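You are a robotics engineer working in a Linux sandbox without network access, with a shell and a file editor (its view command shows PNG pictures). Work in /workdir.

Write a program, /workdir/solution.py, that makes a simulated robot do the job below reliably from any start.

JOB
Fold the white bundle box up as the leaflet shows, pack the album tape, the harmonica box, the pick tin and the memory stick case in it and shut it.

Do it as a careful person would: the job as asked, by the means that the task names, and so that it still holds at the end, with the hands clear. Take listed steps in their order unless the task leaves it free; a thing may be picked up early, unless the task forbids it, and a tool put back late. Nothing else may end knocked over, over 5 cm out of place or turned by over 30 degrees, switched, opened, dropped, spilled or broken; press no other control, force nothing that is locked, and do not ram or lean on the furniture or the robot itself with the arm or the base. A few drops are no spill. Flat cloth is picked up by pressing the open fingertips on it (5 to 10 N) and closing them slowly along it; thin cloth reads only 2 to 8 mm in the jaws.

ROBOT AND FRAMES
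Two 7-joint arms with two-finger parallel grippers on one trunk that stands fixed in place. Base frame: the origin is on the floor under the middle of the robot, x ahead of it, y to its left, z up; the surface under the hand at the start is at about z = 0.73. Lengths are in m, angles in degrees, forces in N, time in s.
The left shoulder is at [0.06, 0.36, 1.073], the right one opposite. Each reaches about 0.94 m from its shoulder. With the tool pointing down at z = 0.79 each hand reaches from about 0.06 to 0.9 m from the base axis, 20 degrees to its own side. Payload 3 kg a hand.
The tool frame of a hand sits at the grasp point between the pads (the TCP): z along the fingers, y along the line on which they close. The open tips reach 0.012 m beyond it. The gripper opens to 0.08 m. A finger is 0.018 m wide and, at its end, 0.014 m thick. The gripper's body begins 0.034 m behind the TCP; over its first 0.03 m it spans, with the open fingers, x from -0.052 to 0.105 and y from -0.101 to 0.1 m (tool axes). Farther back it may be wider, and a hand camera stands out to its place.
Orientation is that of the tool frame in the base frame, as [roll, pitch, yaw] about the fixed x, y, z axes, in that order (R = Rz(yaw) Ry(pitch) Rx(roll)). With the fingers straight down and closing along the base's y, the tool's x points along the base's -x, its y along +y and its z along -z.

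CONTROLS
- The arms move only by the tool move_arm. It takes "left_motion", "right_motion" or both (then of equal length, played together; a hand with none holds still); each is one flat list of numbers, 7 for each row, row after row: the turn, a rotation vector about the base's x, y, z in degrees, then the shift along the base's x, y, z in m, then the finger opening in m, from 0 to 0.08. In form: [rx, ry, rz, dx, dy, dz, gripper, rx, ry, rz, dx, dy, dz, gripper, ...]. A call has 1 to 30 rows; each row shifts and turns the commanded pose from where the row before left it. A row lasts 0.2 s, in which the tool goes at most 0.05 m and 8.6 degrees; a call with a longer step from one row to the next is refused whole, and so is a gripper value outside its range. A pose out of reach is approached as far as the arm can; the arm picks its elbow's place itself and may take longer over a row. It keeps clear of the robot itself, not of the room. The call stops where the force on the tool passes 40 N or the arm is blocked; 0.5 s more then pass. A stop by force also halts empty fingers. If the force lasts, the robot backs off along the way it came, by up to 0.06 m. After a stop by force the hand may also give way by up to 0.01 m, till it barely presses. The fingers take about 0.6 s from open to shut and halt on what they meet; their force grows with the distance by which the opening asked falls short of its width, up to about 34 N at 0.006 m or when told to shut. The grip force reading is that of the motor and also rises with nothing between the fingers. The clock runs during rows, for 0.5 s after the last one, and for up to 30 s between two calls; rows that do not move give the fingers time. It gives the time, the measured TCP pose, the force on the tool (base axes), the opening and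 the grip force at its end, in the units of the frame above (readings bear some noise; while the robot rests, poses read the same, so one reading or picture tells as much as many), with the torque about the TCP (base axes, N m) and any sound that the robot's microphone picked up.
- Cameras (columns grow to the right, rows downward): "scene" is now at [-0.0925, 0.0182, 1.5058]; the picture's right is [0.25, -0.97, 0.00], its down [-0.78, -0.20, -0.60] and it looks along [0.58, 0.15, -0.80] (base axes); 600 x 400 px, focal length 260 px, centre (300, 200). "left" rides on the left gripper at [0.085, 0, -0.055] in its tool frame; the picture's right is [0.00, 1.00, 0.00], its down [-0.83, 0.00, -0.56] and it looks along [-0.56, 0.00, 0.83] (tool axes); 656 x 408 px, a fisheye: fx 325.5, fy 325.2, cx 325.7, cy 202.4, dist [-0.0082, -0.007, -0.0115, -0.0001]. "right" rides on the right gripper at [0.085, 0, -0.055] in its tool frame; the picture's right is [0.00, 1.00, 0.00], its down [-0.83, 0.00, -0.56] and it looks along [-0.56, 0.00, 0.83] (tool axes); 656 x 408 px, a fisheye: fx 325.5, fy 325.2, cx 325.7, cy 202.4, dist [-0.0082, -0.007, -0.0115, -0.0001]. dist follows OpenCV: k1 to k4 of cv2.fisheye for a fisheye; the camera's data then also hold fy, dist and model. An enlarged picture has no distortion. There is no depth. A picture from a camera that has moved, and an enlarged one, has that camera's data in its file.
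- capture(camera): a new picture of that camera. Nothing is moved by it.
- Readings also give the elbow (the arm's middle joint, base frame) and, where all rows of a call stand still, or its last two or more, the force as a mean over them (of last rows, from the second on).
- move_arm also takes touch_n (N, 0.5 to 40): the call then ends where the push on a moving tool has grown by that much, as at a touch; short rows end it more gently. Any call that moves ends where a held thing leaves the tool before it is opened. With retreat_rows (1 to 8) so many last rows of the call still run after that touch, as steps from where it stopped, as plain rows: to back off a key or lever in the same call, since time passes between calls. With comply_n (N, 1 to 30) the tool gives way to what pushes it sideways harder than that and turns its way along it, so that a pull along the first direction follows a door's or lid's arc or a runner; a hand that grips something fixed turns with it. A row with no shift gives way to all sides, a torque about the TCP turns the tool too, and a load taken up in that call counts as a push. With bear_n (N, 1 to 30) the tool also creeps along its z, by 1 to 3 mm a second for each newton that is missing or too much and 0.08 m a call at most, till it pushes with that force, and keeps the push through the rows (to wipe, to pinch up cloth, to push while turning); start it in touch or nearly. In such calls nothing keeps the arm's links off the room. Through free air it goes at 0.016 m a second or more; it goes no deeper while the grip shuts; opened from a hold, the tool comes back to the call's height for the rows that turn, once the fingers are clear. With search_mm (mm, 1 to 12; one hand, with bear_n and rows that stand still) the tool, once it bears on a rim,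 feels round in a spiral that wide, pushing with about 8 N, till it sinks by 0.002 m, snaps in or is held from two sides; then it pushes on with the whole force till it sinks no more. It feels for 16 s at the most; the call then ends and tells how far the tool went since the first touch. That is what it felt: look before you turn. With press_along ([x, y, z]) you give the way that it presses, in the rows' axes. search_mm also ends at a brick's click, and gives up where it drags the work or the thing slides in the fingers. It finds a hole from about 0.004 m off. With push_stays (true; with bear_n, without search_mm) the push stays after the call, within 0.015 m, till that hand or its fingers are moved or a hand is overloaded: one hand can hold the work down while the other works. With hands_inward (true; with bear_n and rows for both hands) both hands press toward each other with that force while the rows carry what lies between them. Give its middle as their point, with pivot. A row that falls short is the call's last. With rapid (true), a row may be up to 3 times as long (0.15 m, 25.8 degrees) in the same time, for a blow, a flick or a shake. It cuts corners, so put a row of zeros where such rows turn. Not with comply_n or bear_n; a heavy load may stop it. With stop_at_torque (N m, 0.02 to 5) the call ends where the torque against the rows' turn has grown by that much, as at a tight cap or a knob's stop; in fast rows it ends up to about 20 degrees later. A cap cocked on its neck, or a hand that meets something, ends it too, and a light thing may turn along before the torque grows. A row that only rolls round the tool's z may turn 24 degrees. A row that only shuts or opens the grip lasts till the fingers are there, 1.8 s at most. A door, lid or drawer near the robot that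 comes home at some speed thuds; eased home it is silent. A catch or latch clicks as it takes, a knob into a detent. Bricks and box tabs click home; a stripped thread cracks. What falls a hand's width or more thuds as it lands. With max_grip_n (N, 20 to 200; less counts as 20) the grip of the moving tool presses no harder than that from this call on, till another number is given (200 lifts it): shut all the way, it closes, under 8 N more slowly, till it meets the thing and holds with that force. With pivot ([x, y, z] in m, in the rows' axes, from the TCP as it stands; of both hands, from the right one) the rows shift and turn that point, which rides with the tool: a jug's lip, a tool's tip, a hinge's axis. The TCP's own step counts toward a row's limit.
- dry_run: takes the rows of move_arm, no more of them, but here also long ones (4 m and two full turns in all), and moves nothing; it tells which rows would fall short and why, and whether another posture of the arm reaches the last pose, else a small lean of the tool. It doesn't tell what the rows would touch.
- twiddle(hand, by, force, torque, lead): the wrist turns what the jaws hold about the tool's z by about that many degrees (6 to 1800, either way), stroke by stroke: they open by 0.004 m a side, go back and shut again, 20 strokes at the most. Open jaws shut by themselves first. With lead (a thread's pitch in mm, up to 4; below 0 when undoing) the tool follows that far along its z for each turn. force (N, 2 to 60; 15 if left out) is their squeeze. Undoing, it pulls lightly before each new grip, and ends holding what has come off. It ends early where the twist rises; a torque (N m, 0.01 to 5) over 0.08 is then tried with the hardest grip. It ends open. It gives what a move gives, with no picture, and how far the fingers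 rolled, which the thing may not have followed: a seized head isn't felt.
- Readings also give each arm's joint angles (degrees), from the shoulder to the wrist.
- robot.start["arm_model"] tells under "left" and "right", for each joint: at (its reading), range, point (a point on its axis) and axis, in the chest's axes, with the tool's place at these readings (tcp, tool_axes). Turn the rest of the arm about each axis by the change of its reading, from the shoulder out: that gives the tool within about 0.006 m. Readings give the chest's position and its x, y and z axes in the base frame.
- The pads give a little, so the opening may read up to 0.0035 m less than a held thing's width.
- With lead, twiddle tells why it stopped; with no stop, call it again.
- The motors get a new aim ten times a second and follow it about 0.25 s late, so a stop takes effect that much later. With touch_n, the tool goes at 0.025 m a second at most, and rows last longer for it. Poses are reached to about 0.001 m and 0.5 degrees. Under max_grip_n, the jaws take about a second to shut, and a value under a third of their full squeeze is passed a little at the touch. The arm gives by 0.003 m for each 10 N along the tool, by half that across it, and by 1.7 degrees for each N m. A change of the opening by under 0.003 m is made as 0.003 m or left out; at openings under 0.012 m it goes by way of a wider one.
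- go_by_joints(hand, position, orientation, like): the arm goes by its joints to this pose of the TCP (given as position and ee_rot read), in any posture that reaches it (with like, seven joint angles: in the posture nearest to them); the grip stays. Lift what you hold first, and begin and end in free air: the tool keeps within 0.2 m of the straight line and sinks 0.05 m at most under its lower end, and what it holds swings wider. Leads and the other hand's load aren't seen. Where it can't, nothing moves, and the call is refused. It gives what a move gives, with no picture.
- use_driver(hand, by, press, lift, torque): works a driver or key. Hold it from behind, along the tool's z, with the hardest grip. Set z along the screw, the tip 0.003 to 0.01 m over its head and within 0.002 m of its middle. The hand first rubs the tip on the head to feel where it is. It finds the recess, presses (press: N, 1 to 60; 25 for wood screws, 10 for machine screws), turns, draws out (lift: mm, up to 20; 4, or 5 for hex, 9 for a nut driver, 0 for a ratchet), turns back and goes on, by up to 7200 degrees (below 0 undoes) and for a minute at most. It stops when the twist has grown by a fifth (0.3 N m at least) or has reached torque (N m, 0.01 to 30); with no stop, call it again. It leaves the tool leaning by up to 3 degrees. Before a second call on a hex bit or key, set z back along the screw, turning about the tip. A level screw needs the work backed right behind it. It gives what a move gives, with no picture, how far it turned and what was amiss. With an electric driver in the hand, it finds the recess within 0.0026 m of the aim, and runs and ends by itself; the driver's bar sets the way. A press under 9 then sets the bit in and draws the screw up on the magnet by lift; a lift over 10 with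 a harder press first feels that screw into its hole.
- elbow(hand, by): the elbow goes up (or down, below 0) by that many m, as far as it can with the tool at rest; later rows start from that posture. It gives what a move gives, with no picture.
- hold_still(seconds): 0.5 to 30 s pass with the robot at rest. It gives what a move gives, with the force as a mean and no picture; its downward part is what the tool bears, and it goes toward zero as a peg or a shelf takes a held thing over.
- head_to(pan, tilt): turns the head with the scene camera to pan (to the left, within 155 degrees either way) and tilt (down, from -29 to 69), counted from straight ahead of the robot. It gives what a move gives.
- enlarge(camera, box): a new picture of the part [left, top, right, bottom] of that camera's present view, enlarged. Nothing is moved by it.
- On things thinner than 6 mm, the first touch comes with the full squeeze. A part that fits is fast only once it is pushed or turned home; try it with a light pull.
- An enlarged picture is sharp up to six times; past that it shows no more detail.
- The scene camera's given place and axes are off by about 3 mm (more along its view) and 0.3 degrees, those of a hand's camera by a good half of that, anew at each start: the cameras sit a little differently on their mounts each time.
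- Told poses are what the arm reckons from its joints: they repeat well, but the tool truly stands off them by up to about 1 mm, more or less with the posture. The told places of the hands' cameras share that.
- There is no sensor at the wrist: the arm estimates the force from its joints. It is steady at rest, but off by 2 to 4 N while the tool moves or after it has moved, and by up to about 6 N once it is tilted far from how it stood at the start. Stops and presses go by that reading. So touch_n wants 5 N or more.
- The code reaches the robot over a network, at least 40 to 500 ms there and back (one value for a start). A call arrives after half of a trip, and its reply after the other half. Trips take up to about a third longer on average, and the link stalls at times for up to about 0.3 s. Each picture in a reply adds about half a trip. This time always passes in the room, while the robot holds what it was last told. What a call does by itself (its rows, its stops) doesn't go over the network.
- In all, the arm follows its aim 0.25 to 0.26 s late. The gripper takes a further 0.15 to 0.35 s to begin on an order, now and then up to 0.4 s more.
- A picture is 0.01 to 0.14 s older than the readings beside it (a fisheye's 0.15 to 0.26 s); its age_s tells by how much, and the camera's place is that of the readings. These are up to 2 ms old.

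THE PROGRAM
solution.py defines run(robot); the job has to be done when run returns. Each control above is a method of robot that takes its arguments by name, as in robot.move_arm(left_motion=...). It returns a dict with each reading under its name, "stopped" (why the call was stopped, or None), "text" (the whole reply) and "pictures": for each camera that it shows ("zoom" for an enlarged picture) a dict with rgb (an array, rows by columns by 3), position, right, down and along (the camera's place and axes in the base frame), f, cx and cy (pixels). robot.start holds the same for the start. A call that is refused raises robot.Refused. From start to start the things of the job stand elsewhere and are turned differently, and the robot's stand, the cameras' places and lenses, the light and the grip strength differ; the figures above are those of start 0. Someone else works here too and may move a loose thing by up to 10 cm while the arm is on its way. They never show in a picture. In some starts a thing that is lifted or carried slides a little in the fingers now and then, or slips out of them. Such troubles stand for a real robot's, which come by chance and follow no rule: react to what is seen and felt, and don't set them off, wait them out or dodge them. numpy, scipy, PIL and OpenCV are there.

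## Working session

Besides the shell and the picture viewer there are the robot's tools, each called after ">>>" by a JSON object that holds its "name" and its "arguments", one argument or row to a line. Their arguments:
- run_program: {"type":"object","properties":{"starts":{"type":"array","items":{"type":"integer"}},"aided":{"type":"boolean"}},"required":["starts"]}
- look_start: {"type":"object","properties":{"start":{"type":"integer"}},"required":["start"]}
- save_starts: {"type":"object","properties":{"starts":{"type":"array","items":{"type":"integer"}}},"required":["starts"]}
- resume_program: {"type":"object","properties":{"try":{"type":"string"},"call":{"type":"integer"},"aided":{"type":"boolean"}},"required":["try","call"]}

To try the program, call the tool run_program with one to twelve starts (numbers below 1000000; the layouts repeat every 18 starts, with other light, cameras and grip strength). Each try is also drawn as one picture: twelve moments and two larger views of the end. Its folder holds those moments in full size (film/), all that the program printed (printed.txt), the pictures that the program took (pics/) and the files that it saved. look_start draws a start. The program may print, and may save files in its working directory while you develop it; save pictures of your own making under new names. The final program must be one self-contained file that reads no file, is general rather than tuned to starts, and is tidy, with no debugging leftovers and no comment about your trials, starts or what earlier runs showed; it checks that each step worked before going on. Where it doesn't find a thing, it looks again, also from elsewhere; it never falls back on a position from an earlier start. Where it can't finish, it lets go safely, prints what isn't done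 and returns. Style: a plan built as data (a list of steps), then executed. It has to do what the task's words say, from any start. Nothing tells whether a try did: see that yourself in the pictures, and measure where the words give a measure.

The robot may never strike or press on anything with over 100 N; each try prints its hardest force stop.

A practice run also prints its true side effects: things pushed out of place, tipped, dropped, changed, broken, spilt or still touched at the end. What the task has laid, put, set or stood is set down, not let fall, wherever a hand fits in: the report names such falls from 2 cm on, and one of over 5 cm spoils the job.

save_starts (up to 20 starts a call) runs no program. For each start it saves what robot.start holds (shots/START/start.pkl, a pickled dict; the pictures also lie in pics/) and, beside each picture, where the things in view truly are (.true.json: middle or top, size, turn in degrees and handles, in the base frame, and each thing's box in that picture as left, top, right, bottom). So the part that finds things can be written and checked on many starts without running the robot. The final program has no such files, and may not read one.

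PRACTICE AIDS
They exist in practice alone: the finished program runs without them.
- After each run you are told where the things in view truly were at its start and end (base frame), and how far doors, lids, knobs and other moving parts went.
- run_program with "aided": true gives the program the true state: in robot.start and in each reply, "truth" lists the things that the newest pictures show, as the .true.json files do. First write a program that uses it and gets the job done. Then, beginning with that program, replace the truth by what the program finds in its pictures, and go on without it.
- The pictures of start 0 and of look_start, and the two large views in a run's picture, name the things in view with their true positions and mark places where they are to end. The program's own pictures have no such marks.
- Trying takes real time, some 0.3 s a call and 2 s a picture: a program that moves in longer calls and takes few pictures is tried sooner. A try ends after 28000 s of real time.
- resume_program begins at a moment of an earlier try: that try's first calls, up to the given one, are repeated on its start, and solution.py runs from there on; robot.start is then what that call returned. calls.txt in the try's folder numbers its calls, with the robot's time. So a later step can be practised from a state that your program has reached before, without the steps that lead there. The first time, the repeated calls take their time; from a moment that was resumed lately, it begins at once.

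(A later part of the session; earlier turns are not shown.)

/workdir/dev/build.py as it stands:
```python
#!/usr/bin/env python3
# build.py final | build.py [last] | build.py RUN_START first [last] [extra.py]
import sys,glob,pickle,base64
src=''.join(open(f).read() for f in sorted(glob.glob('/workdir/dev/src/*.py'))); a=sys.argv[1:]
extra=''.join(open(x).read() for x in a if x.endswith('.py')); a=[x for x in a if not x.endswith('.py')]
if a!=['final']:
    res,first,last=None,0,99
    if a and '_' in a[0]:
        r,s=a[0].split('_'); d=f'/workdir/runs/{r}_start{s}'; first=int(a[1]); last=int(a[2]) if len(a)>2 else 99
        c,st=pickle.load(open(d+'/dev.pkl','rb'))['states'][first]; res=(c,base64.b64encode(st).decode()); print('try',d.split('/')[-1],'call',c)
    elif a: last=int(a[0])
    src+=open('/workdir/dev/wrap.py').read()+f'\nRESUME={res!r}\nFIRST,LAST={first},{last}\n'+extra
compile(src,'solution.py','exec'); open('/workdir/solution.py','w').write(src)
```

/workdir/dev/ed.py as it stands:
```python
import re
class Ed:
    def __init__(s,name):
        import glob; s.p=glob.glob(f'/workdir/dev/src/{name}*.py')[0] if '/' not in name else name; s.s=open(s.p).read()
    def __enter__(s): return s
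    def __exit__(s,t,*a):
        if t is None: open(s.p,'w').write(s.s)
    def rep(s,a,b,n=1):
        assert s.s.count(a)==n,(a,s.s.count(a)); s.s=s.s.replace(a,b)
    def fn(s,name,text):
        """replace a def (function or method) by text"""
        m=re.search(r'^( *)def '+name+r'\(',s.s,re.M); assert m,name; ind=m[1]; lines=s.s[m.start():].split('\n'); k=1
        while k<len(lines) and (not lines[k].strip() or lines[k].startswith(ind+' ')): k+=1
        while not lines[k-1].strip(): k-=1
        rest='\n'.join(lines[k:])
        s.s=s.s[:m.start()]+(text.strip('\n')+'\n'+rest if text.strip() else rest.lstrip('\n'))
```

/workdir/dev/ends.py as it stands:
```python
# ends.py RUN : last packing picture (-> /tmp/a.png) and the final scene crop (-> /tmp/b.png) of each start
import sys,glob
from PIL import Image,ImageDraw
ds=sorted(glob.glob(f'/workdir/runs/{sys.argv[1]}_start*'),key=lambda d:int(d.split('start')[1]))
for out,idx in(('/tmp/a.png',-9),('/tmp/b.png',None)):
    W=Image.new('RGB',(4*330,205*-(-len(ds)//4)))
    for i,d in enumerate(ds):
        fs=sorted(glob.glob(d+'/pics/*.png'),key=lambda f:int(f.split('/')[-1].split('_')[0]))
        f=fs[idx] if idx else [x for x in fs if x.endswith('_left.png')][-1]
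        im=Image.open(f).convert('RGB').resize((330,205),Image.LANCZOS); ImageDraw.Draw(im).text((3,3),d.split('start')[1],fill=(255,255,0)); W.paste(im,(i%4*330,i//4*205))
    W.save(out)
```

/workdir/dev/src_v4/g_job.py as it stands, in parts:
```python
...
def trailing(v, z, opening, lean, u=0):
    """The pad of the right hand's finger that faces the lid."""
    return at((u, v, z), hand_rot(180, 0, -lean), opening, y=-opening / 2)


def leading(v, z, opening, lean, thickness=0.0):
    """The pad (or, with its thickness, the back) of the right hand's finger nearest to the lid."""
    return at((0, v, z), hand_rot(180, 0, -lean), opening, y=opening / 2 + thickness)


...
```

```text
truly, at the end (base frame, m): white bundle box wall top middle [0.516, -0.094, 0.782], turned to 92.2 degrees (shut 90.0, open 0.0); white bundle box lid middle [0.509, -0.003, 0.78], turned to 93.8 degrees (shut 90.0, open 0.0); white bundle box back wall middle [0.502, 0.077, 0.757], turned to 87.6 degrees (shut 90.0, open 0.0); white bundle box front wall middle [0.516, -0.097, 0.757], turned to 89.4 degrees (shut 90.0, open 0.0); white bundle box inner wall middle [0.516, -0.09, 0.757], turned to 87.0 degrees (shut 90.0, open 0.0); white bundle box lid flap middle [0.515, -0.085, 0.757], turned to 86.0 degrees (shut 90.0, open 0.0); bundle goods board middle [0.5, -0.258, 0.742], turned 107.0 degrees; white bundle box left back ear middle [0.425, 0.067, 0.757], turned to 89.5 degrees (shut 90.0, open 0.0); white bundle box left front ear middle [0.439, -0.1, 0.757], turned to 89.6 degrees (shut 90.0, open 0.0); white bundle box left lid wing middle [0.408, -0.014, 0.761], turned to 92.6 degrees (shut 90.0, open 0.0); white bundle box right side middle [0.616, -0.002, 0.757], turned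 to 89.5 degrees (shut 90.0, open 0.0); white bundle box left side middle [0.403, -0.019, 0.757], turned to 90.2 degrees (shut 90.0, open 0.0); box leaflet middle [0.803, 0.11, 0.863], turned -90.0 degrees
truly, parts that move: white bundle box front wall turns from 90 (shut) to 0 (open) degrees: -0 at the start, -0.1 to 91 on the way, 89.4 at the end; white bundle box wall top turns from 90 (shut) to 0 (open) degrees: -0 at the start, -0 to 97.4 on the way, 92.2 at the end; white bundle box left side turns from 90 (shut) to 0 (open) degrees: 0 at the start, 0 to 141.2 on the way, 90.2 at the end; white bundle box back wall turns from 90 (shut) to 0 (open) degrees: -0 at the start, -0.1 to 90.5 on the way, 87.6 at the end; white bundle box right side turns from 90 (shut) to 0 (open) degrees: 0 at the start, 0 to 136.6 on the way, 89.5 at the end; white bundle box inner wall turns from 90 (shut) to 0 (open) degrees: -0 at the start, -0 to 108.6 on the way, 87 at the end; white bundle box left front ear turns from 90 (shut) to 0 (open) degrees: -0 at the start, -10.8 to 172 on the way, 89.6 at the end; white bundle box right front ear turns from 90 (shut) to 0 (open) degrees: -0 at the start, -3 to 171.9 on the way, 89.6 at the end
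The box is folded, packed and shut.

start 258: the program ran to its end; ended at 586 s after 349 calls; force stops 0; side effects: none; picture: runs/149_start258/film.png
truly, at the start (base frame, m): white bundle box middle [0.495, 0.185, 0.731], turned 13.0 degrees; album tape middle [0.591, -0.145, 0.773], turned -86.0 degrees; white bundle box inside top [0.495, 0.187, 0.733], turned 13.0 degrees; harmonica box middle [0.502, -0.151, 0.751], turned -86.0 degrees; pick tin middle [0.413, -0.107, 0.748], turned -86.0 degrees; memory stick case middle [0.42, -0.202, 0.747], turned -86.0 degrees; bundle goods board middle [0.497, -0.151, 0.742], turned -86.0 degrees; box leaflet middle [0.824, 0.193, 0.863], turned -86.0 degrees; white bundle box right side middle [0.624, 0.214, 0.731], turned to 0.0 degrees (shut 90.0, open 0.0); white bundle box right front ear middle [0.649, 0.104, 0.731], turned to -0.0 degrees (shut 90.0, open 0.0); white bundle box right back ear middle [0.6, 0.323, 0.731], turned to 0.0 degrees (shut 90.0, open 0.0); white bundle box inner wall middle [0.532, 0.02, 0.731], turned to -0.0 degrees (shut 90.0, open 0.0); white bundle box front wall middle [0.52, 0.076, 0.731], turned to -0.0 degrees (shut 90.0, open 0.0); white bundle box wall top middle [0.526, 0.047, 0.731], turned to -0.0 degrees (shut 90.0, open 0.0); white bundle box back wall middle [0.471, 0.295, 0.731], turned to -0.0 degrees (shut 90.0, open 0.0); white bundle box left front ear middle [0.391, 0.047, 0.731], turned to -0.0 degrees (shut 90.0, open 0.0)
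truly, at the end (base frame, m): white bundle box middle [0.512, 0.078, 0.731], turned 7.0 degrees; white bundle box wall top middle [0.522, -0.005, 0.782], turned to 91.7 degrees (shut 90.0, open 0.0); white bundle box lid middle [0.511, 0.085, 0.781], turned to 93.7 degrees (shut 90.0, open 0.0); white bundle box back wall middle [0.501, 0.165, 0.757], turned to 87.6 degrees (shut 90.0, open 0.0); white bundle box front wall middle [0.522, -0.009, 0.757], turned to 89.4 degrees (shut 90.0, open 0.0); bundle goods board middle [0.496, -0.151, 0.742], turned -86.0 degrees; white bundle box inner wall middle [0.521, -0.002, 0.757], turned to 87.5 degrees (shut 90.0, open 0.0); white bundle box left back ear middle [0.424, 0.151, 0.757], turned to 89.5 degrees (shut 90.0, open 0.0); white bundle box lid flap middle [0.521, 0.003, 0.757], turned to 86.0 degrees (shut 90.0, open 0.0); white bundle box left front ear middle [0.445, -0.014, 0.757], turned to 89.6 degrees (shut 90.0, open 0.0); white bundle box left lid wing middle [0.411, 0.07, 0.761], turned to 94.2 degrees (shut 90.0, open 0.0); white bundle box left side middle [0.406, 0.065, 0.757], turned to 89.9 degrees (shut 90.0, open 0.0); white bundle box right side middle [0.618, 0.09, 0.757], turned to 89.5 degrees (shut 90.0, open 0.0); box leaflet middle [0.824, 0.193, 0.863], turned -86.0 degrees
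truly, parts that move: white bundle box right side turns from 90 (shut) to 0 (open) degrees: 0 at the start, 0 to 136.4 on the way, 89.5 at the end; white bundle box right front ear turns from 90 (shut) to 0 (open) degrees: -0 at the start, -2.8 to 170.1 on the way, 89.6 at the end; white bundle box right back ear turns from 90 (shut) to 0 (open) degrees: 0 at the start, -2.9 to 160.7 on the way, 89.5 at the end; white bundle box inner wall turns from 90 (shut) to 0 (open) degrees: -0 at the start, -0 to 112.3 on the way, 87.5 at the end; white bundle box front wall turns from 90 (shut) to 0 (open) degrees: -0 at the start, -0.1 to 91.1 on the way, 89.4 at the end; white bundle box wall top turns from 90 (shut) to 0 (open) degrees: -0 at the start, -0 to 97.9 on the way, 91.7 at the end; white bundle box back wall turns from 90 (shut) to 0 (open) degrees: -0 at the start, -0.1 to 90.5 on the way, 87.6 at the end; white bundle box left front ear turns from 90 (shut) to 0 (open) degrees: -0 at the start, -12.1 to 172 on the way, 89.6 at the end
The box is folded, packed and shut.

start 259: the program ran to its end; ended at 661 s after 353 calls; force stops 0; side effects: none; picture: runs/149_start259/film.png
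truly, at the start (base frame, m): white bundle box middle [0.458, 0.266, 0.731], turned -11.0 degrees; album tape middle [0.531, -0.107, 0.773], turned -95.0 degrees; white bundle box inside top [0.458, 0.268, 0.733], turned -11.0 degrees; harmonica box middle [0.441, -0.098, 0.751], turned -95.0 degrees; pick tin middle [0.361, -0.041, 0.748], turned -95.0 degrees; memory stick case middle [0.352, -0.135, 0.747], turned -95.0 degrees; box leaflet middle [0.748, 0.263, 0.863], turned -91.0 degrees; white bundle box right side middle [0.587, 0.242, 0.731], turned to 0.0 degrees (shut 90.0, open 0.0); white bundle box right back ear middle [0.608, 0.351, 0.731], turned to 0.0 degrees (shut 90.0, open 0.0); white bundle box back wall middle [0.479, 0.377, 0.731], turned to -0.0 degrees (shut 90.0, open 0.0); white bundle box right front ear middle [0.566, 0.131, 0.731], turned to -0.0 degrees (shut 90.0, open 0.0); white bundle box front wall middle [0.437, 0.156, 0.731], turned to -0.0 degrees (shut 90.0, open 0.0); white bundle box wall top middle [0.431, 0.128, 0.731], turned to -0.0 degrees (shut 90.0, open 0.0); bundle goods board middle [0.436, -0.098, 0.742], turned -95.0 degrees; white bundle box right lid wing middle [0.619, 0.462, 0.731], turned to 0.0 degrees (shut 90.0, open 0.0); white bundle box inner wall middle [0.426, 0.1, 0.731], turned to -0.0 degrees (shut 90.0, open 0.0)
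truly, at the end (base frame, m): white bundle box wall top middle [0.519, 0.05, 0.782], turned to 91.6 degrees (shut 90.0, open 0.0); white bundle box lid middle [0.513, 0.14, 0.781], turned to 92.2 degrees (shut 90.0, open 0.0); white bundle box back wall middle [0.508, 0.22, 0.757], turned to 88.7 degrees (shut 90.0, open 0.0); white bundle box front wall middle [0.519, 0.047, 0.757], turned to 89.4 degrees (shut 90.0, open 0.0); white bundle box inner wall middle [0.518, 0.054, 0.757], turned to 87.6 degrees (shut 90.0, open 0.0); white bundle box lid flap middle [0.518, 0.058, 0.759], turned to 87.8 degrees (shut 90.0, open 0.0); white bundle box left back ear middle [0.431, 0.212, 0.757], turned to 89.5 degrees (shut 90.0, open 0.0); white bundle box left front ear middle [0.442, 0.046, 0.757], turned to 89.6 degrees (shut 90.0, open 0.0); bundle goods board middle [0.436, -0.098, 0.742], turned -95.0 degrees; white bundle box left lid wing middle [0.412, 0.13, 0.761], turned to 92.7 degrees (shut 90.0, open 0.0); white bundle box left side middle [0.407, 0.127, 0.757], turned to 90.0 degrees (shut 90.0, open 0.0); white bundle box right side middle [0.62, 0.14, 0.757], turned to 89.4 degrees (shut 90.0, open 0.0); box leaflet middle [0.748, 0.263, 0.863], turned -91.0 degrees
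truly, parts that move: white bundle box right side turns from 90 (shut) to 0 (open) degrees: 0 at the start, 0 to 136.8 on the way, 89.4 at the end; white bundle box right back ear turns from 90 (shut) to 0 (open) degrees: 0 at the start, -3.4 to 161.5 on the way, 89.5 at the end; white bundle box back wall turns from 90 (shut) to 0 (open) degrees: -0 at the start, -0.1 to 90.5 on the way, 88.7 at the end; white bundle box right front ear turns from 90 (shut) to 0 (open) degrees: -0 at the start, -3.3 to 170.2 on the way, 89.6 at the end; white bundle box front wall turns from 90 (shut) to 0 (open) degrees: -0 at the start, -0.1 to 91 on the way, 89.4 at the end; white bundle box wall top turns from 90 (shut) to 0 (open) degrees: -0 at the start, -0 to 97.6 on the way, 91.6 at the end; white bundle box right lid wing turns from 90 (shut) to 0 (open) degrees: 0 at the start, 0 to 169.7 on the way, 99.4 at the end; white bundle box inner wall turns from 90 (shut) to 0 (open) degrees: -0 at the start, -0 to 110.5 on the way, 87.6 at the end
The box is folded, packed and shut.

start 260: the program ran to its end; ended at 630 s after 339 calls; force stops 1, the hardest at 40 N; side effects: none; picture: runs/149_start260/film.png
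truly, at the start (base frame, m): white bundle box middle [0.561, 0.267, 0.731], turned -2.0 degrees; album tape middle [0.572, -0.175, 0.773], turned -173.0 degrees; white bundle box inside top [0.562, 0.269, 0.733], turned -2.0 degrees; harmonica box middle [0.561, -0.085, 0.751], turned -173.0 degrees; pick tin middle [0.599, 0.005, 0.748], turned -173.0 degrees; memory stick case middle [0.505, -0.007, 0.747], turned -173.0 degrees; white bundle box back wall middle [0.565, 0.379, 0.731], turned to -0.0 degrees (shut 90.0, open 0.0); white bundle box left back ear middle [0.433, 0.383, 0.731], turned to 0.0 degrees (shut 90.0, open 0.0); white bundle box left side middle [0.429, 0.271, 0.731], turned to 0.0 degrees (shut 90.0, open 0.0); bundle goods board middle [0.56, -0.08, 0.742], turned -173.0 degrees; white bundle box lid middle [0.568, 0.486, 0.731], turned to 0.0 degrees (shut 90.0, open 0.0); white bundle box left lid wing middle [0.446, 0.493, 0.731], turned to 0.0 degrees (shut 90.0, open 0.0); white bundle box front wall middle [0.558, 0.155, 0.731], turned to -0.0 degrees (shut 90.0, open 0.0); white bundle box right back ear middle [0.697, 0.375, 0.731], turned to 0.0 degrees (shut 90.0, open 0.0); white bundle box left front ear middle [0.426, 0.158, 0.731], turned to -0.0 degrees (shut 90.0, open 0.0); white bundle box right side middle [0.694, 0.263, 0.731], turned to 0.0 degrees (shut 90.0, open 0.0)
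truly, at the end (base frame, m): white bundle box wall top middle [0.52, 0.104, 0.782], turned to 90.8 degrees (shut 90.0, open 0.0); white bundle box lid middle [0.513, 0.195, 0.78], turned to 94.1 degrees (shut 90.0, open 0.0); white bundle box back wall middle [0.506, 0.275, 0.757], turned to 87.7 degrees (shut 90.0, open 0.0); white bundle box front wall middle [0.521, 0.101, 0.757], turned to 89.4 degrees (shut 90.0, open 0.0); white bundle box inner wall middle [0.52, 0.108, 0.757], turned to 88.4 degrees (shut 90.0, open 0.0); white bundle box lid flap middle [0.52, 0.113, 0.756], turned to 85.6 degrees (shut 90.0, open 0.0); white bundle box left back ear middle [0.429, 0.264, 0.757], turned to 89.5 degrees (shut 90.0, open 0.0); white bundle box left front ear middle [0.443, 0.098, 0.757], turned to 89.6 degrees (shut 90.0, open 0.0); bundle goods board middle [0.56, -0.08, 0.742], turned -173.0 degrees; white bundle box left lid wing middle [0.412, 0.183, 0.76], turned to 90.9 degrees (shut 90.0, open 0.0); white bundle box right side middle [0.62, 0.196, 0.757], turned to 89.5 degrees (shut 90.0, open 0.0); white bundle box left side middle [0.407, 0.179, 0.757], turned to 90.1 degrees (shut 90.0, open 0.0); box leaflet middle [0.879, 0.3, 0.863], turned -89.0 degrees
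truly, parts that move: white bundle box back wall turns from 90 (shut) to 0 (open) degrees: -0 at the start, -0.2 to 90.5 on the way, 87.7 at the end; white bundle box left back ear turns from 90 (shut) to 0 (open) degrees: 0 at the start, -14.3 to 157.8 on the way, 89.5 at the end; white bundle box left side turns from 90 (shut) to 0 (open) degrees: 0 at the start, 0 to 142.7 on the way, 90.1 at the end; white bundle box lid turns from 90 (shut) to 0 (open) degrees: 0 at the start, -0.7 to 94.1 on the way, 94.1 at the end; white bundle box left lid wing turns from 90 (shut) to 0 (open) degrees: 0 at the start, -0.1 to 157.5 on the way, 90.9 at the end; white bundle box front wall turns from 90 (shut) to 0 (open) degrees: -0 at the start, -0.1 to 91.1 on the way, 89.4 at the end; white bundle box right back ear turns from 90 (shut) to 0 (open) degrees: 0 at the start, -2.4 to 164.7 on the way, 89.5 at the end; white bundle box left front ear turns from 90 (shut) to 0 (open) degrees: -0 at the start, -14 to 172 on the way, 89.6 at the end
The box is folded, packed and shut.

start 261: the program ran to its end; ended at 613 s after 362 calls; force stops 0; side effects: none; picture: runs/149_start261/film.png
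truly, at the start (base frame, m): white bundle box middle [0.534, 0.239, 0.731], turned 20.0 degrees; album tape middle [0.633, -0.107, 0.773], turned -95.0 degrees; white bundle box inside top [0.534, 0.241, 0.733], turned 20.0 degrees; harmonica box middle [0.543, -0.098, 0.751], turned -95.0 degrees; pick tin middle [0.463, -0.041, 0.748], turned -95.0 degrees; memory stick case middle [0.455, -0.135, 0.747], turned -95.0 degrees; bundle goods board middle [0.538, -0.098, 0.742], turned -95.0 degrees; white bundle box back wall middle [0.496, 0.345, 0.731], turned to -0.0 degrees (shut 90.0, open 0.0); white bundle box left back ear middle [0.372, 0.3, 0.731], turned to 0.0 degrees (shut 90.0, open 0.0); white bundle box left side middle [0.41, 0.195, 0.731], turned to 0.0 degrees (shut 90.0, open 0.0); white bundle box inner wall middle [0.592, 0.08, 0.731], turned to -0.0 degrees (shut 90.0, open 0.0); white bundle box left front ear middle [0.448, 0.089, 0.731], turned to -0.0 degrees (shut 90.0, open 0.0); white bundle box lid middle [0.46, 0.446, 0.731], turned to -0.0 degrees (shut 90.0, open 0.0); white bundle box left lid wing middle [0.344, 0.408, 0.731], turned to 0.0 degrees (shut 90.0, open 0.0); white bundle box wall top middle [0.582, 0.107, 0.731], turned to -0.0 degrees (shut 90.0, open 0.0); white bundle box right back ear middle [0.621, 0.389, 0.731], turned to 0.0 degrees (shut 90.0, open 0.0)
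truly, at the end (base frame, m): white bundle box middle [0.511, 0.13, 0.731], turned 5.0 degrees; white bundle box wall top middle [0.518, 0.046, 0.782], turned to 92.0 degrees (shut 90.0, open 0.0); white bundle box back wall middle [0.504, 0.217, 0.757], turned to 87.7 degrees (shut 90.0, open 0.0); white bundle box lid middle [0.51, 0.137, 0.779], turned to 94.6 degrees (shut 90.0, open 0.0); bundle goods board middle [0.538, -0.098, 0.742], turned -95.0 degrees; white bundle box front wall middle [0.518, 0.043, 0.757], turned to 89.4 degrees (shut 90.0, open 0.0); white bundle box inner wall middle [0.517, 0.05, 0.757], turned to 87.2 degrees (shut 90.0, open 0.0); white bundle box left back ear middle [0.427, 0.207, 0.757], turned to 89.5 degrees (shut 90.0, open 0.0); white bundle box lid flap middle [0.517, 0.055, 0.755], turned to 85.1 degrees (shut 90.0, open 0.0); white bundle box left front ear middle [0.441, 0.04, 0.757], turned to 89.6 degrees (shut 90.0, open 0.0); white bundle box left lid wing middle [0.41, 0.126, 0.759], turned to 92.1 degrees (shut 90.0, open 0.0); white bundle box right side middle [0.617, 0.138, 0.757], turned to 89.6 degrees (shut 90.0, open 0.0); white bundle box left side middle [0.405, 0.121, 0.757], turned to 90.0 degrees (shut 90.0, open 0.0); box leaflet middle [0.854, 0.328, 0.863], turned -86.0 degrees
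truly, parts that move: white bundle box back wall turns from 90 (shut) to 0 (open) degrees: -0 at the start, -0.2 to 90.5 on the way, 87.7 at the end; white bundle box left back ear turns from 90 (shut) to 0 (open) degrees: 0 at the start, -13.1 to 160.3 on the way, 89.5 at the end; white bundle box left side turns from 90 (shut) to 0 (open) degrees: 0 at the start, 0 to 142.2 on the way, 90 at the end; white bundle box inner wall turns from 90 (shut) to 0 (open) degrees: -0 at the start, -0 to 112.6 on the way, 87.2 at the end; white bundle box left front ear turns from 90 (shut) to 0 (open) degrees: -0 at the start, -12.8 to 172 on the way, 89.6 at the end; white bundle box lid turns from 90 (shut) to 0 (open) degrees: -0 at the start, -0.7 to 94.6 on the way, 94.6 at the end; white bundle box left lid wing turns from 90 (shut) to 0 (open) degrees: 0 at the start, 0 to 158.8 on the way, 92.1 at the end; white bundle box wall top turns from 90 (shut) to 0 (open) degrees: -0 at the start, -0 to 97.6 on the way, 92 at the end
pack the memory stick case: stopped in row 4 (right hand): the held thing left the tool; the commanded pose is now the measured one
The box is folded, packed and shut.

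start 262: the program ran to its end; ended at 679 s after 344 calls; force stops 0; side effects: none; picture: runs/149_start262/film.png
truly, at the start (base frame, m): white bundle box middle [0.561, 0.186, 0.731], turned 27.0 degrees; album tape middle [0.685, -0.1, 0.773], turned -74.0 degrees; white bundle box inside top [0.56, 0.188, 0.733], turned 27.0 degrees; harmonica box middle [0.599, -0.124, 0.751], turned -74.0 degrees; pick tin middle [0.503, -0.099, 0.748], turned -74.0 degrees; memory stick case middle [0.529, -0.19, 0.747], turned -74.0 degrees; bundle goods board middle [0.594, -0.125, 0.742], turned -74.0 degrees; white bundle box back wall middle [0.509, 0.286, 0.731], turned to -0.0 degrees (shut 90.0, open 0.0); white bundle box right back ear middle [0.627, 0.346, 0.731], turned to 0.0 degrees (shut 90.0, open 0.0); white bundle box right side middle [0.678, 0.247, 0.731], turned to 0.0 degrees (shut 90.0, open 0.0); white bundle box lid middle [0.46, 0.381, 0.731], turned to -0.0 degrees (shut 90.0, open 0.0); white bundle box left back ear middle [0.392, 0.225, 0.731], turned to 0.0 degrees (shut 90.0, open 0.0); white bundle box left side middle [0.444, 0.126, 0.731], turned to 0.0 degrees (shut 90.0, open 0.0); white bundle box front wall middle [0.613, 0.087, 0.731], turned to -0.0 degrees (shut 90.0, open 0.0); white bundle box inner wall middle [0.639, 0.036, 0.731], turned to -0.0 degrees (shut 90.0, open 0.0); white bundle box right lid wing middle [0.567, 0.44, 0.731], turned to 0.0 degrees (shut 90.0, open 0.0)
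truly, at the end (base frame, m): white bundle box middle [0.535, 0.13, 0.731], turned 6.0 degrees; white bundle box wall top middle [0.544, 0.047, 0.782], turned to 91.5 degrees (shut 90.0, open 0.0); white bundle box lid middle [0.535, 0.137, 0.78], turned to 94.1 degrees (shut 90.0, open 0.0); white bundle box back wall middle [0.526, 0.218, 0.757], turned to 87.7 degrees (shut 90.0, open 0.0); white bundle box front wall middle [0.544, 0.044, 0.757], turned to 89.4 degrees (shut 90.0, open 0.0); white bundle box inner wall middle [0.543, 0.051, 0.757], turned to 87.7 degrees (shut 90.0, open 0.0); white bundle box lid flap middle [0.543, 0.056, 0.756], turned to 85.6 degrees (shut 90.0, open 0.0); white bundle box left back ear middle [0.449, 0.205, 0.757], turned to 89.5 degrees (shut 90.0, open 0.0); bundle goods board middle [0.594, -0.125, 0.742], turned -74.0 degrees; white bundle box left front ear middle [0.467, 0.039, 0.757], turned to 89.6 degrees (shut 90.0, open 0.0); white bundle box left lid wing middle [0.433, 0.124, 0.76], turned to 89.9 degrees (shut 90.0, open 0.0); white bundle box right side middle [0.641, 0.141, 0.757], turned to 89.6 degrees (shut 90.0, open 0.0); white bundle box left side middle [0.429, 0.119, 0.757], turned to 90.0 degrees (shut 90.0, open 0.0); box leaflet middle [0.898, 0.269, 0.863], turned -95.0 degrees
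truly, parts that move: white bundle box back wall turns from 90 (shut) to 0 (open) degrees: -0 at the start, -0.2 to 90.5 on the way, 87.7 at the end; white bundle box right back ear turns from 90 (shut) to 0 (open) degrees: 0 at the start, -2.6 to 161.9 on the way, 89.5 at the end; white bundle box right side turns from 90 (shut) to 0 (open) degrees: 0 at the start, 0 to 136.2 on the way, 89.6 at the end; white bundle box lid turns from 90 (shut) to 0 (open) degrees: -0 at the start, -0.7 to 94.1 on the way, 94.1 at the end; white bundle box left back ear turns from 90 (shut) to 0 (open) degrees: 0 at the start, -14.5 to 159.8 on the way, 89.5 at the end; white bundle box left side turns from 90 (shut) to 0 (open) degrees: 0 at the start, 0 to 142.8 on the way, 90 at the end; white bundle box front wall turns from 90 (shut) to 0 (open) degrees: -0 at the start, -0.1 to 91.1 on the way, 89.4 at the end; white bundle box inner wall turns from 90 (shut) to 0 (open) degrees: -0 at the start, -0 to 106.5 on the way, 87.7 at the end
The box is folded, packed and shut.

start 263: the program ran to its end; ended at 717 s after 353 calls; force stops 0; side effects: none; picture: runs/149_start263/film.png
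truly, at the start (base frame, m): white bundle box middle [0.545, 0.122, 0.731], turned 13.0 degrees; album tape middle [0.62, -0.234, 0.773], turned -105.0 degrees; white bundle box inside top [0.544, 0.124, 0.733], turned 13.0 degrees; harmonica box middle [0.533, -0.21, 0.751], turned -105.0 degrees; pick tin middle [0.464, -0.139, 0.748], turned -105.0 degrees; memory stick case middle [0.439, -0.231, 0.747], turned -105.0 degrees; white bundle box right side middle [0.673, 0.152, 0.731], turned to 0.0 degrees (shut 90.0, open 0.0); box leaflet middle [0.853, 0.147, 0.863], turned -91.0 degrees; white bundle box right front ear middle [0.699, 0.043, 0.731], turned to -0.0 degrees (shut 90.0, open 0.0); white bundle box front wall middle [0.57, 0.013, 0.731], turned to -0.0 degrees (shut 90.0, open 0.0); white bundle box right back ear middle [0.648, 0.261, 0.731], turned to 0.0 degrees (shut 90.0, open 0.0); white bundle box wall top middle [0.577, -0.015, 0.731], turned to -0.0 degrees (shut 90.0, open 0.0); white bundle box back wall middle [0.519, 0.232, 0.731], turned to -0.0 degrees (shut 90.0, open 0.0); white bundle box inner wall middle [0.583, -0.043, 0.731], turned to -0.0 degrees (shut 90.0, open 0.0); bundle goods board middle [0.528, -0.209, 0.742], turned -105.0 degrees; white bundle box left side middle [0.416, 0.092, 0.731], turned to 0.0 degrees (shut 90.0, open 0.0)
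truly, at the end (base frame, m): white bundle box middle [0.514, 0.037, 0.731], turned 5.0 degrees; white bundle box wall top middle [0.521, -0.046, 0.782], turned to 91.8 degrees (shut 90.0, open 0.0); white bundle box lid middle [0.513, 0.044, 0.78], turned to 94.1 degrees (shut 90.0, open 0.0); white bundle box back wall middle [0.507, 0.124, 0.757], turned to 87.7 degrees (shut 90.0, open 0.0); white bundle box front wall middle [0.521, -0.049, 0.757], turned to 89.4 degrees (shut 90.0, open 0.0); white bundle box inner wall middle [0.521, -0.042, 0.757], turned to 87.4 degrees (shut 90.0, open 0.0); bundle goods board middle [0.528, -0.209, 0.742], turned -105.0 degrees; white bundle box lid flap middle [0.52, -0.038, 0.756], turned to 85.6 degrees (shut 90.0, open 0.0); white bundle box left back ear middle [0.429, 0.114, 0.757], turned to 89.5 degrees (shut 90.0, open 0.0); white bundle box left front ear middle [0.444, -0.053, 0.757], turned to 89.6 degrees (shut 90.0, open 0.0); white bundle box left lid wing middle [0.413, 0.033, 0.76], turned to 91.5 degrees (shut 90.0, open 0.0); white bundle box left side middle [0.408, 0.028, 0.757], turned to 90.2 degrees (shut 90.0, open 0.0); white bundle box right side middle [0.62, 0.046, 0.757], turned to 89.6 degrees (shut 90.0, open 0.0); box leaflet middle [0.853, 0.147, 0.863], turned -91.0 degrees
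truly, parts that move: white bundle box right side turns from 90 (shut) to 0 (open) degrees: 0 at the start, 0 to 137.8 on the way, 89.6 at the end; white bundle box right front ear turns from 90 (shut) to 0 (open) degrees: -0 at the start, -4.7 to 171.4 on the way, 89.6 at the end; white bundle box front wall turns from 90 (shut) to 0 (open) degrees: -0 at the start, -0.1 to 91 on the way, 89.4 at the end; white bundle box right back ear turns from 90 (shut) to 0 (open) degrees: 0 at the start, -4.8 to 163.7 on the way, 89.5 at the end; white bundle box wall top turns from 90 (shut) to 0 (open) degrees: -0 at the start, -0 to 98 on the way, 91.8 at the end; white bundle box back wall turns from 90 (shut) to 0 (open) degrees: -0 at the start, -0.2 to 90.5 on the way, 87.7 at the end; white bundle box inner wall turns from 90 (shut) to 0 (open) degrees: -0 at the start, -0 to 109.8 on the way, 87.4 at the end; white bundle box left side turns from 90 (shut) to 0 (open) degrees: 0 at the start, 0 to 143 on the way, 90.2 at the end
The box is folded, packed and shut.
```

```bash
cd /workdir/dev; python3 ends.py 149
```

```text
(no output)
```

View /tmp/a.png

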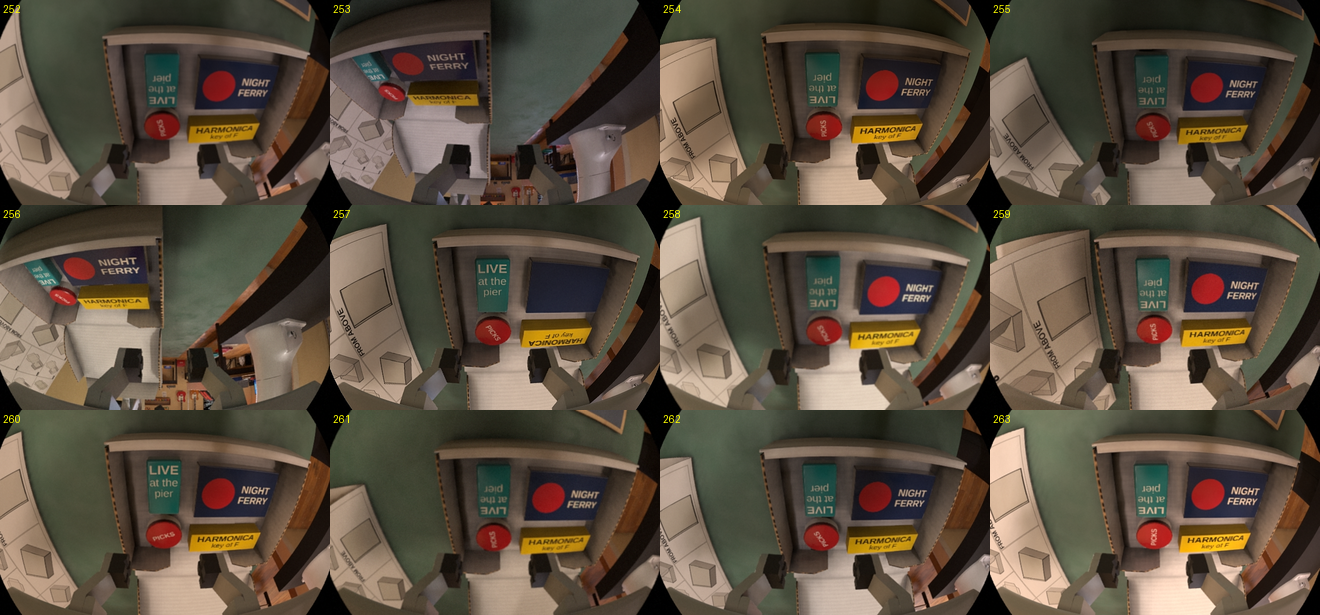

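View /tmp/b.png

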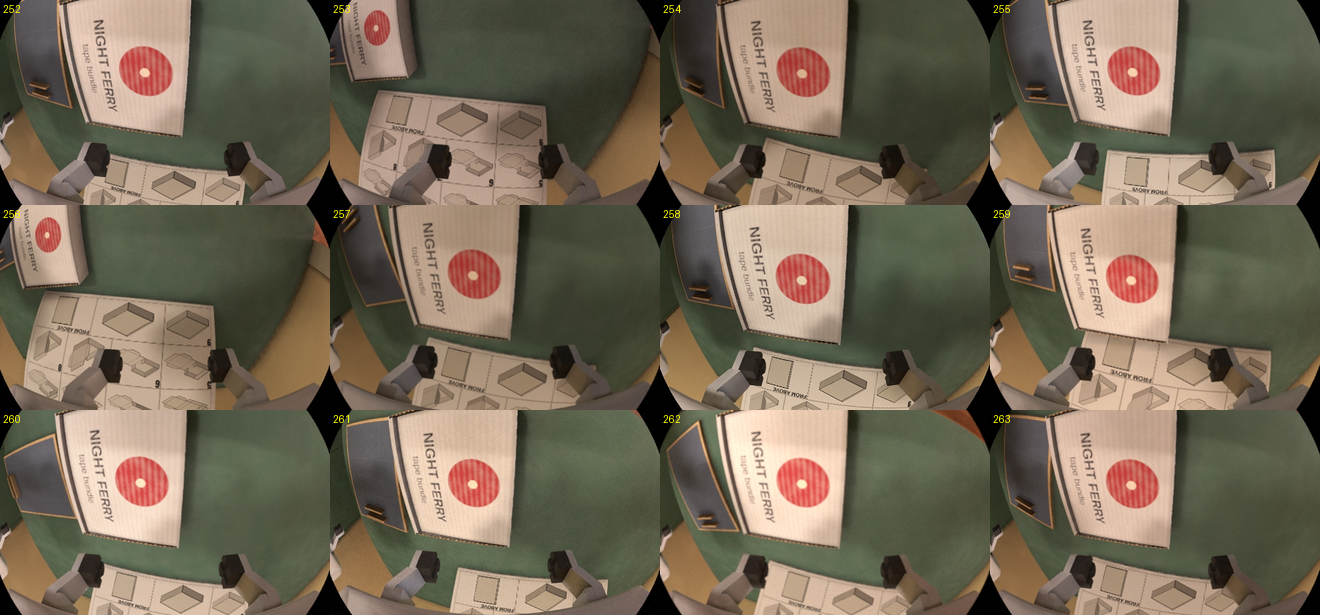

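```bash
cd /workdir/runs; for s in 253 256 255; do echo "== $s"; tail -16 149_start$s/calls.txt | tr '\n' ';'; echo; done; for s in 254 260; do echo "== $s"; grep -n -i "stop\|force" 149_start$s/calls.txt | head; ls 149_start$s; done; cat ../dev/pics.py
```

```text
== 253
336 567.9 s move_arm;337 569.6 s move_arm;338 571.2 s move_arm;339 573.9 s move_arm;340 576.3 s move_arm;341 576.6 s capture;342 576.7 s capture;343 576.8 s capture;344 582.7 s move_arm;345 589.9 s go_by_joints;346 591.2 s move_arm;347 595.0 s go_by_joints;348 596.2 s move_arm;349 596.6 s capture;350 596.7 s capture;351 596.8 s capture;
== 256
340 619.8 s move_arm;341 621.6 s move_arm;342 623.3 s move_arm;343 626.2 s move_arm;344 628.6 s move_arm;345 629.1 s capture;346 629.3 s capture;347 629.6 s capture;348 635.9 s move_arm;349 639.6 s go_by_joints;350 640.9 s move_arm;351 644.2 s go_by_joints;352 645.6 s move_arm;353 646.0 s capture;354 646.3 s capture;355 646.5 s capture;
== 255
332 610.3 s move_arm;333 613.3 s move_arm;334 615.0 s move_arm;335 616.7 s move_arm;336 617.2 s capture;337 617.5 s capture;338 619.8 s move_arm;339 623.1 s move_arm;340 625.3 s move_arm;341 628.1 s move_arm;342 629.8 s move_arm;343 632.6 s move_arm;344 635.3 s move_arm;345 635.7 s capture;346 636.0 s capture;347 636.3 s capture;
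== 254
calls.txt
film
film.png
pics
printed.txt
solution.py
== 260
calls.txt
film
film.png
pics
printed.txt
solution.py
# pics.py cols scale RUN_START:call[,call..] ...   (pictures by call number)
import sys,re,glob
from PIL import Image,ImageDraw
def files(run):
    r,s=run.split('_'); d=f'/workdir/runs/{r}_start{s}'
    caps=[int(l.split()[0].rstrip(':.')) for l in open(d+'/calls.txt') if re.match(r'\s*\d+',l) and re.search(r'capture|enlarge',l)]
    fs=[f for f in sorted(glob.glob(d+'/pics/*.png'),key=lambda f:int(f.split('/')[-1].split('_')[0])) if '/000_' not in f]
    return dict(zip(caps[::-1],fs[::-1]))
if __name__=='__main__':
    cols,sc=int(sys.argv[1]),float(sys.argv[2]); ims=[]
    for a in sys.argv[3:]:
        run,cs=a.split(':'); F=files(run)
        for c in cs.split(','):
            im=Image.open(F[int(c)]).convert('RGB').resize((int(640*sc),int(400*sc)),Image.LANCZOS); ImageDraw.Draw(im).text((3,3),f'{run}:{c}',fill=(255,255,0)); ims.append(im)
    w,h=ims[0].size; W=Image.new('RGB',(w*cols,h*-(-len(ims)//cols)))
    for i,im in enumerate(ims): W.paste(im,(i%cols*w,i//cols*h))
    W.save('/tmp/a.png')
```

```bash
cd /workdir/dev; export OMP_NUM_THREADS=1; python3 - <<'EOF'
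from ed import Ed
with Ed('g_') as e:
    e.rep('''            path = [trailing(-88, 43, 42, 34), leading(-49, 45, 39, 8), leading(-51, 34, 37, 3), leading(-55, 22, 34, 0)]
''', '''            path = [trailing(-88, 43, 42, 34)]
            path += [leading(*spot) for spot in ((-49, 45, 39, 8), (-51, 34, 37, 3), (-55, 22, 34, 0))]
''')
EOF
python3 build.py
```

```text
(no output)
```

>>> {"name": "run_program", "arguments": {
  "starts": [254,260],
  "aided": true
}}

```text
start 254: the program ran to its end; ended at 652 s after 350 calls; force stops 0; side effects: none; picture: runs/150_start254/film.png
truly, at the start (base frame, m): white bundle box middle [0.523, 0.122, 0.731], turned -2.0 degrees; album tape middle [0.591, -0.292, 0.773], turned -99.0 degrees; white bundle box inside top [0.523, 0.123, 0.733], turned -2.0 degrees; harmonica box middle [0.502, -0.277, 0.751], turned -99.0 degrees; pick tin middle [0.426, -0.214, 0.748], turned -99.0 degrees; memory stick case middle [0.411, -0.308, 0.747], turned -99.0 degrees; white bundle box front wall middle [0.519, 0.009, 0.731], turned to -0.0 degrees (shut 90.0, open 0.0); white bundle box left side middle [0.391, 0.127, 0.731], turned to 0.0 degrees (shut 90.0, open 0.0); white bundle box wall top middle [0.518, -0.019, 0.731], turned to -0.0 degrees (shut 90.0, open 0.0); white bundle box left front ear middle [0.387, 0.014, 0.731], turned to -0.0 degrees (shut 90.0, open 0.0); white bundle box inner wall middle [0.517, -0.048, 0.731], turned to -0.0 degrees (shut 90.0, open 0.0); bundle goods board middle [0.497, -0.276, 0.742], turned -99.0 degrees; white bundle box back wall middle [0.528, 0.234, 0.731], turned to -0.0 degrees (shut 90.0, open 0.0); white bundle box right side middle [0.655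, 0.117, 0.731], turned to 0.0 degrees (shut 90.0, open 0.0); white bundle box left back ear middle [0.396, 0.238, 0.731], turned to 0.0 degrees (shut 90.0, open 0.0); white bundle box right front ear middle [0.651, 0.004, 0.731], turned to -0.0 degrees (shut 90.0, open 0.0)
truly, at the end (base frame, m): white bundle box middle [0.51, -0.037, 0.731], turned 5.0 degrees; white bundle box wall top middle [0.518, -0.12, 0.782], turned to 92.5 degrees (shut 90.0, open 0.0); white bundle box lid middle [0.509, -0.03, 0.78], turned to 93.8 degrees (shut 90.0, open 0.0); white bundle box back wall middle [0.502, 0.05, 0.757], turned to 87.6 degrees (shut 90.0, open 0.0); white bundle box front wall middle [0.518, -0.124, 0.757], turned to 89.4 degrees (shut 90.0, open 0.0); white bundle box inner wall middle [0.517, -0.117, 0.757], turned to 86.7 degrees (shut 90.0, open 0.0); bundle goods board middle [0.497, -0.276, 0.742], turned -99.0 degrees; white bundle box lid flap middle [0.517, -0.112, 0.757], turned to 86.0 degrees (shut 90.0, open 0.0); white bundle box left back ear middle [0.425, 0.039, 0.757], turned to 89.5 degrees (shut 90.0, open 0.0); white bundle box left front ear middle [0.441, -0.127, 0.757], turned to 89.6 degrees (shut 90.0, open 0.0); white bundle box left lid wing middle [0.409, -0.042, 0.761], turned to 93.1 degrees (shut 90.0, open 0.0); white bundle box right side middle [0.616, -0.028, 0.757], turned to 89.5 degrees (shut 90.0, open 0.0); white bundle box left side middle [0.404, -0.047, 0.757], turned to 90.2 degrees (shut 90.0, open 0.0); box leaflet middle [0.817, 0.106, 0.863], turned -93.0 degrees
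truly, parts that move: white bundle box front wall turns from 90 (shut) to 0 (open) degrees: -0 at the start, -0.1 to 91 on the way, 89.4 at the end; white bundle box left side turns from 90 (shut) to 0 (open) degrees: 0 at the start, 0 to 143.6 on the way, 90.2 at the end; white bundle box wall top turns from 90 (shut) to 0 (open) degrees: -0 at the start, -0 to 96.7 on the way, 92.5 at the end; white bundle box left front ear turns from 90 (shut) to 0 (open) degrees: -0 at the start, -16.5 to 172 on the way, 89.6 at the end; white bundle box inner wall turns from 90 (shut) to 0 (open) degrees: -0 at the start, -0 to 109.9 on the way, 86.7 at the end; white bundle box back wall turns from 90 (shut) to 0 (open) degrees: -0 at the start, -0.1 to 90.5 on the way, 87.6 at the end; white bundle box right side turns from 90 (shut) to 0 (open) degrees: 0 at the start, 0 to 138.5 on the way, 89.5 at the end; white bundle box left back ear turns from 90 (shut) to 0 (open) degrees: 0 at the start, -16.7 to 159.2 on the way, 89.5 at the end
 ! The box is folded, packed and shut.
END ns=90 fs=90 nfe=90 ffe=90 nbe=90 fbe=89 front=89 top=92 inner=87 back=88 lid=94 nw=93 fw=97 flap=86

start 260: the program ran to its end; ended at 651 s after 347 calls; force stops 0; side effects: none; picture: runs/150_start260/film.png
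truly, at the start (base frame, m): white bundle box middle [0.561, 0.267, 0.731], turned -2.0 degrees; album tape middle [0.572, -0.175, 0.773], turned -173.0 degrees; white bundle box inside top [0.562, 0.269, 0.733], turned -2.0 degrees; harmonica box middle [0.561, -0.085, 0.751], turned -173.0 degrees; pick tin middle [0.599, 0.005, 0.748], turned -173.0 degrees; memory stick case middle [0.505, -0.007, 0.747], turned -173.0 degrees; white bundle box back wall middle [0.565, 0.379, 0.731], turned to -0.0 degrees (shut 90.0, open 0.0); white bundle box left back ear middle [0.433, 0.383, 0.731], turned to 0.0 degrees (shut 90.0, open 0.0); white bundle box left side middle [0.429, 0.271, 0.731], turned to 0.0 degrees (shut 90.0, open 0.0); bundle goods board middle [0.56, -0.08, 0.742], turned -173.0 degrees; white bundle box lid middle [0.568, 0.486, 0.731], turned to 0.0 degrees (shut 90.0, open 0.0); white bundle box left lid wing middle [0.446, 0.493, 0.731], turned to 0.0 degrees (shut 90.0, open 0.0); white bundle box front wall middle [0.558, 0.155, 0.731], turned to -0.0 degrees (shut 90.0, open 0.0); white bundle box right back ear middle [0.697, 0.375, 0.731], turned to 0.0 degrees (shut 90.0, open 0.0); white bundle box left front ear middle [0.426, 0.158, 0.731], turned to -0.0 degrees (shut 90.0, open 0.0); white bundle box right side middle [0.694, 0.263, 0.731], turned to 0.0 degrees (shut 90.0, open 0.0)
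truly, at the end (base frame, m): white bundle box middle [0.506, 0.184, 0.731], turned 5.0 degrees; white bundle box inside top [0.506, 0.185, 0.733], turned 5.0 degrees; white bundle box wall top middle [0.513, 0.1, 0.782], turned to 91.5 degrees (shut 90.0, open 0.0); white bundle box front wall middle [0.513, 0.097, 0.757], turned to 89.4 degrees (shut 90.0, open 0.0); white bundle box inner wall middle [0.512, 0.104, 0.757], turned to 87.7 degrees (shut 90.0, open 0.0); white bundle box lid flap middle [0.512, 0.109, 0.756], turned to 85.6 degrees (shut 90.0, open 0.0); white bundle box lid middle [0.505, 0.191, 0.78], turned to 94.1 degrees (shut 90.0, open 0.0); white bundle box left lid wing middle [0.405, 0.18, 0.76], turned to 91.7 degrees (shut 90.0, open 0.0); white bundle box left side middle [0.4, 0.175, 0.757], turned to 90.3 degrees (shut 90.0, open 0.0); bundle goods board middle [0.56, -0.08, 0.742], turned -173.0 degrees; white bundle box right lid wing middle [0.605, 0.196, 0.76], turned to 97.0 degrees (shut 90.0, open 0.0); white bundle box right side middle [0.612, 0.192, 0.757], turned to 89.6 degrees (shut 90.0, open 0.0); white bundle box back wall middle [0.499, 0.271, 0.757], turned to 87.7 degrees (shut 90.0, open 0.0); white bundle box left back ear middle [0.422, 0.261, 0.757], turned to 89.5 degrees (shut 90.0, open 0.0); box leaflet middle [0.879, 0.3, 0.863], turned -89.0 degrees
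truly, parts that move: white bundle box back wall turns from 90 (shut) to 0 (open) degrees: -0 at the start, -0.2 to 90.5 on the way, 87.7 at the end; white bundle box left back ear turns from 90 (shut) to 0 (open) degrees: 0 at the start, -11.5 to 157 on the way, 89.5 at the end; white bundle box left side turns from 90 (shut) to 0 (open) degrees: 0 at the start, 0 to 141.4 on the way, 90.3 at the end; white bundle box lid turns from 90 (shut) to 0 (open) degrees: 0 at the start, -0.7 to 94.1 on the way, 94.1 at the end; white bundle box left lid wing turns from 90 (shut) to 0 (open) degrees: 0 at the start, 0 to 158.5 on the way, 91.7 at the end; white bundle box front wall turns from 90 (shut) to 0 (open) degrees: -0 at the start, -0.1 to 91.1 on the way, 89.4 at the end; white bundle box right back ear turns from 90 (shut) to 0 (open) degrees: 0 at the start, -2.9 to 163.3 on the way, 89.5 at the end; white bundle box left front ear turns from 90 (shut) to 0 (open) degrees: -0 at the start, -11.3 to 172 on the way, 89.6 at the end
 ! The box is folded, packed and shut.
END ns=90 fs=90 nfe=90 ffe=90 nbe=90 fbe=90 front=89 top=92 inner=88 back=88 lid=94 nw=92 fw=97 flap=86
```

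```bash
cd /workdir/runs; for s in 254 260; do echo "#### $s"; awk '/^==/{h=$0} /passed its limit|blocked|!!/{print h; print substr($0,1,230)}' 150_start$s/log.txt; done
```

```text
#### 254
== 35 tuck the flap in and press the lid home (call 337)
 !! The box is folded, packed and shut.
#### 260
== 35 tuck the flap in and press the lid home (call 326)
 !! The box is folded, packed and shut.
```

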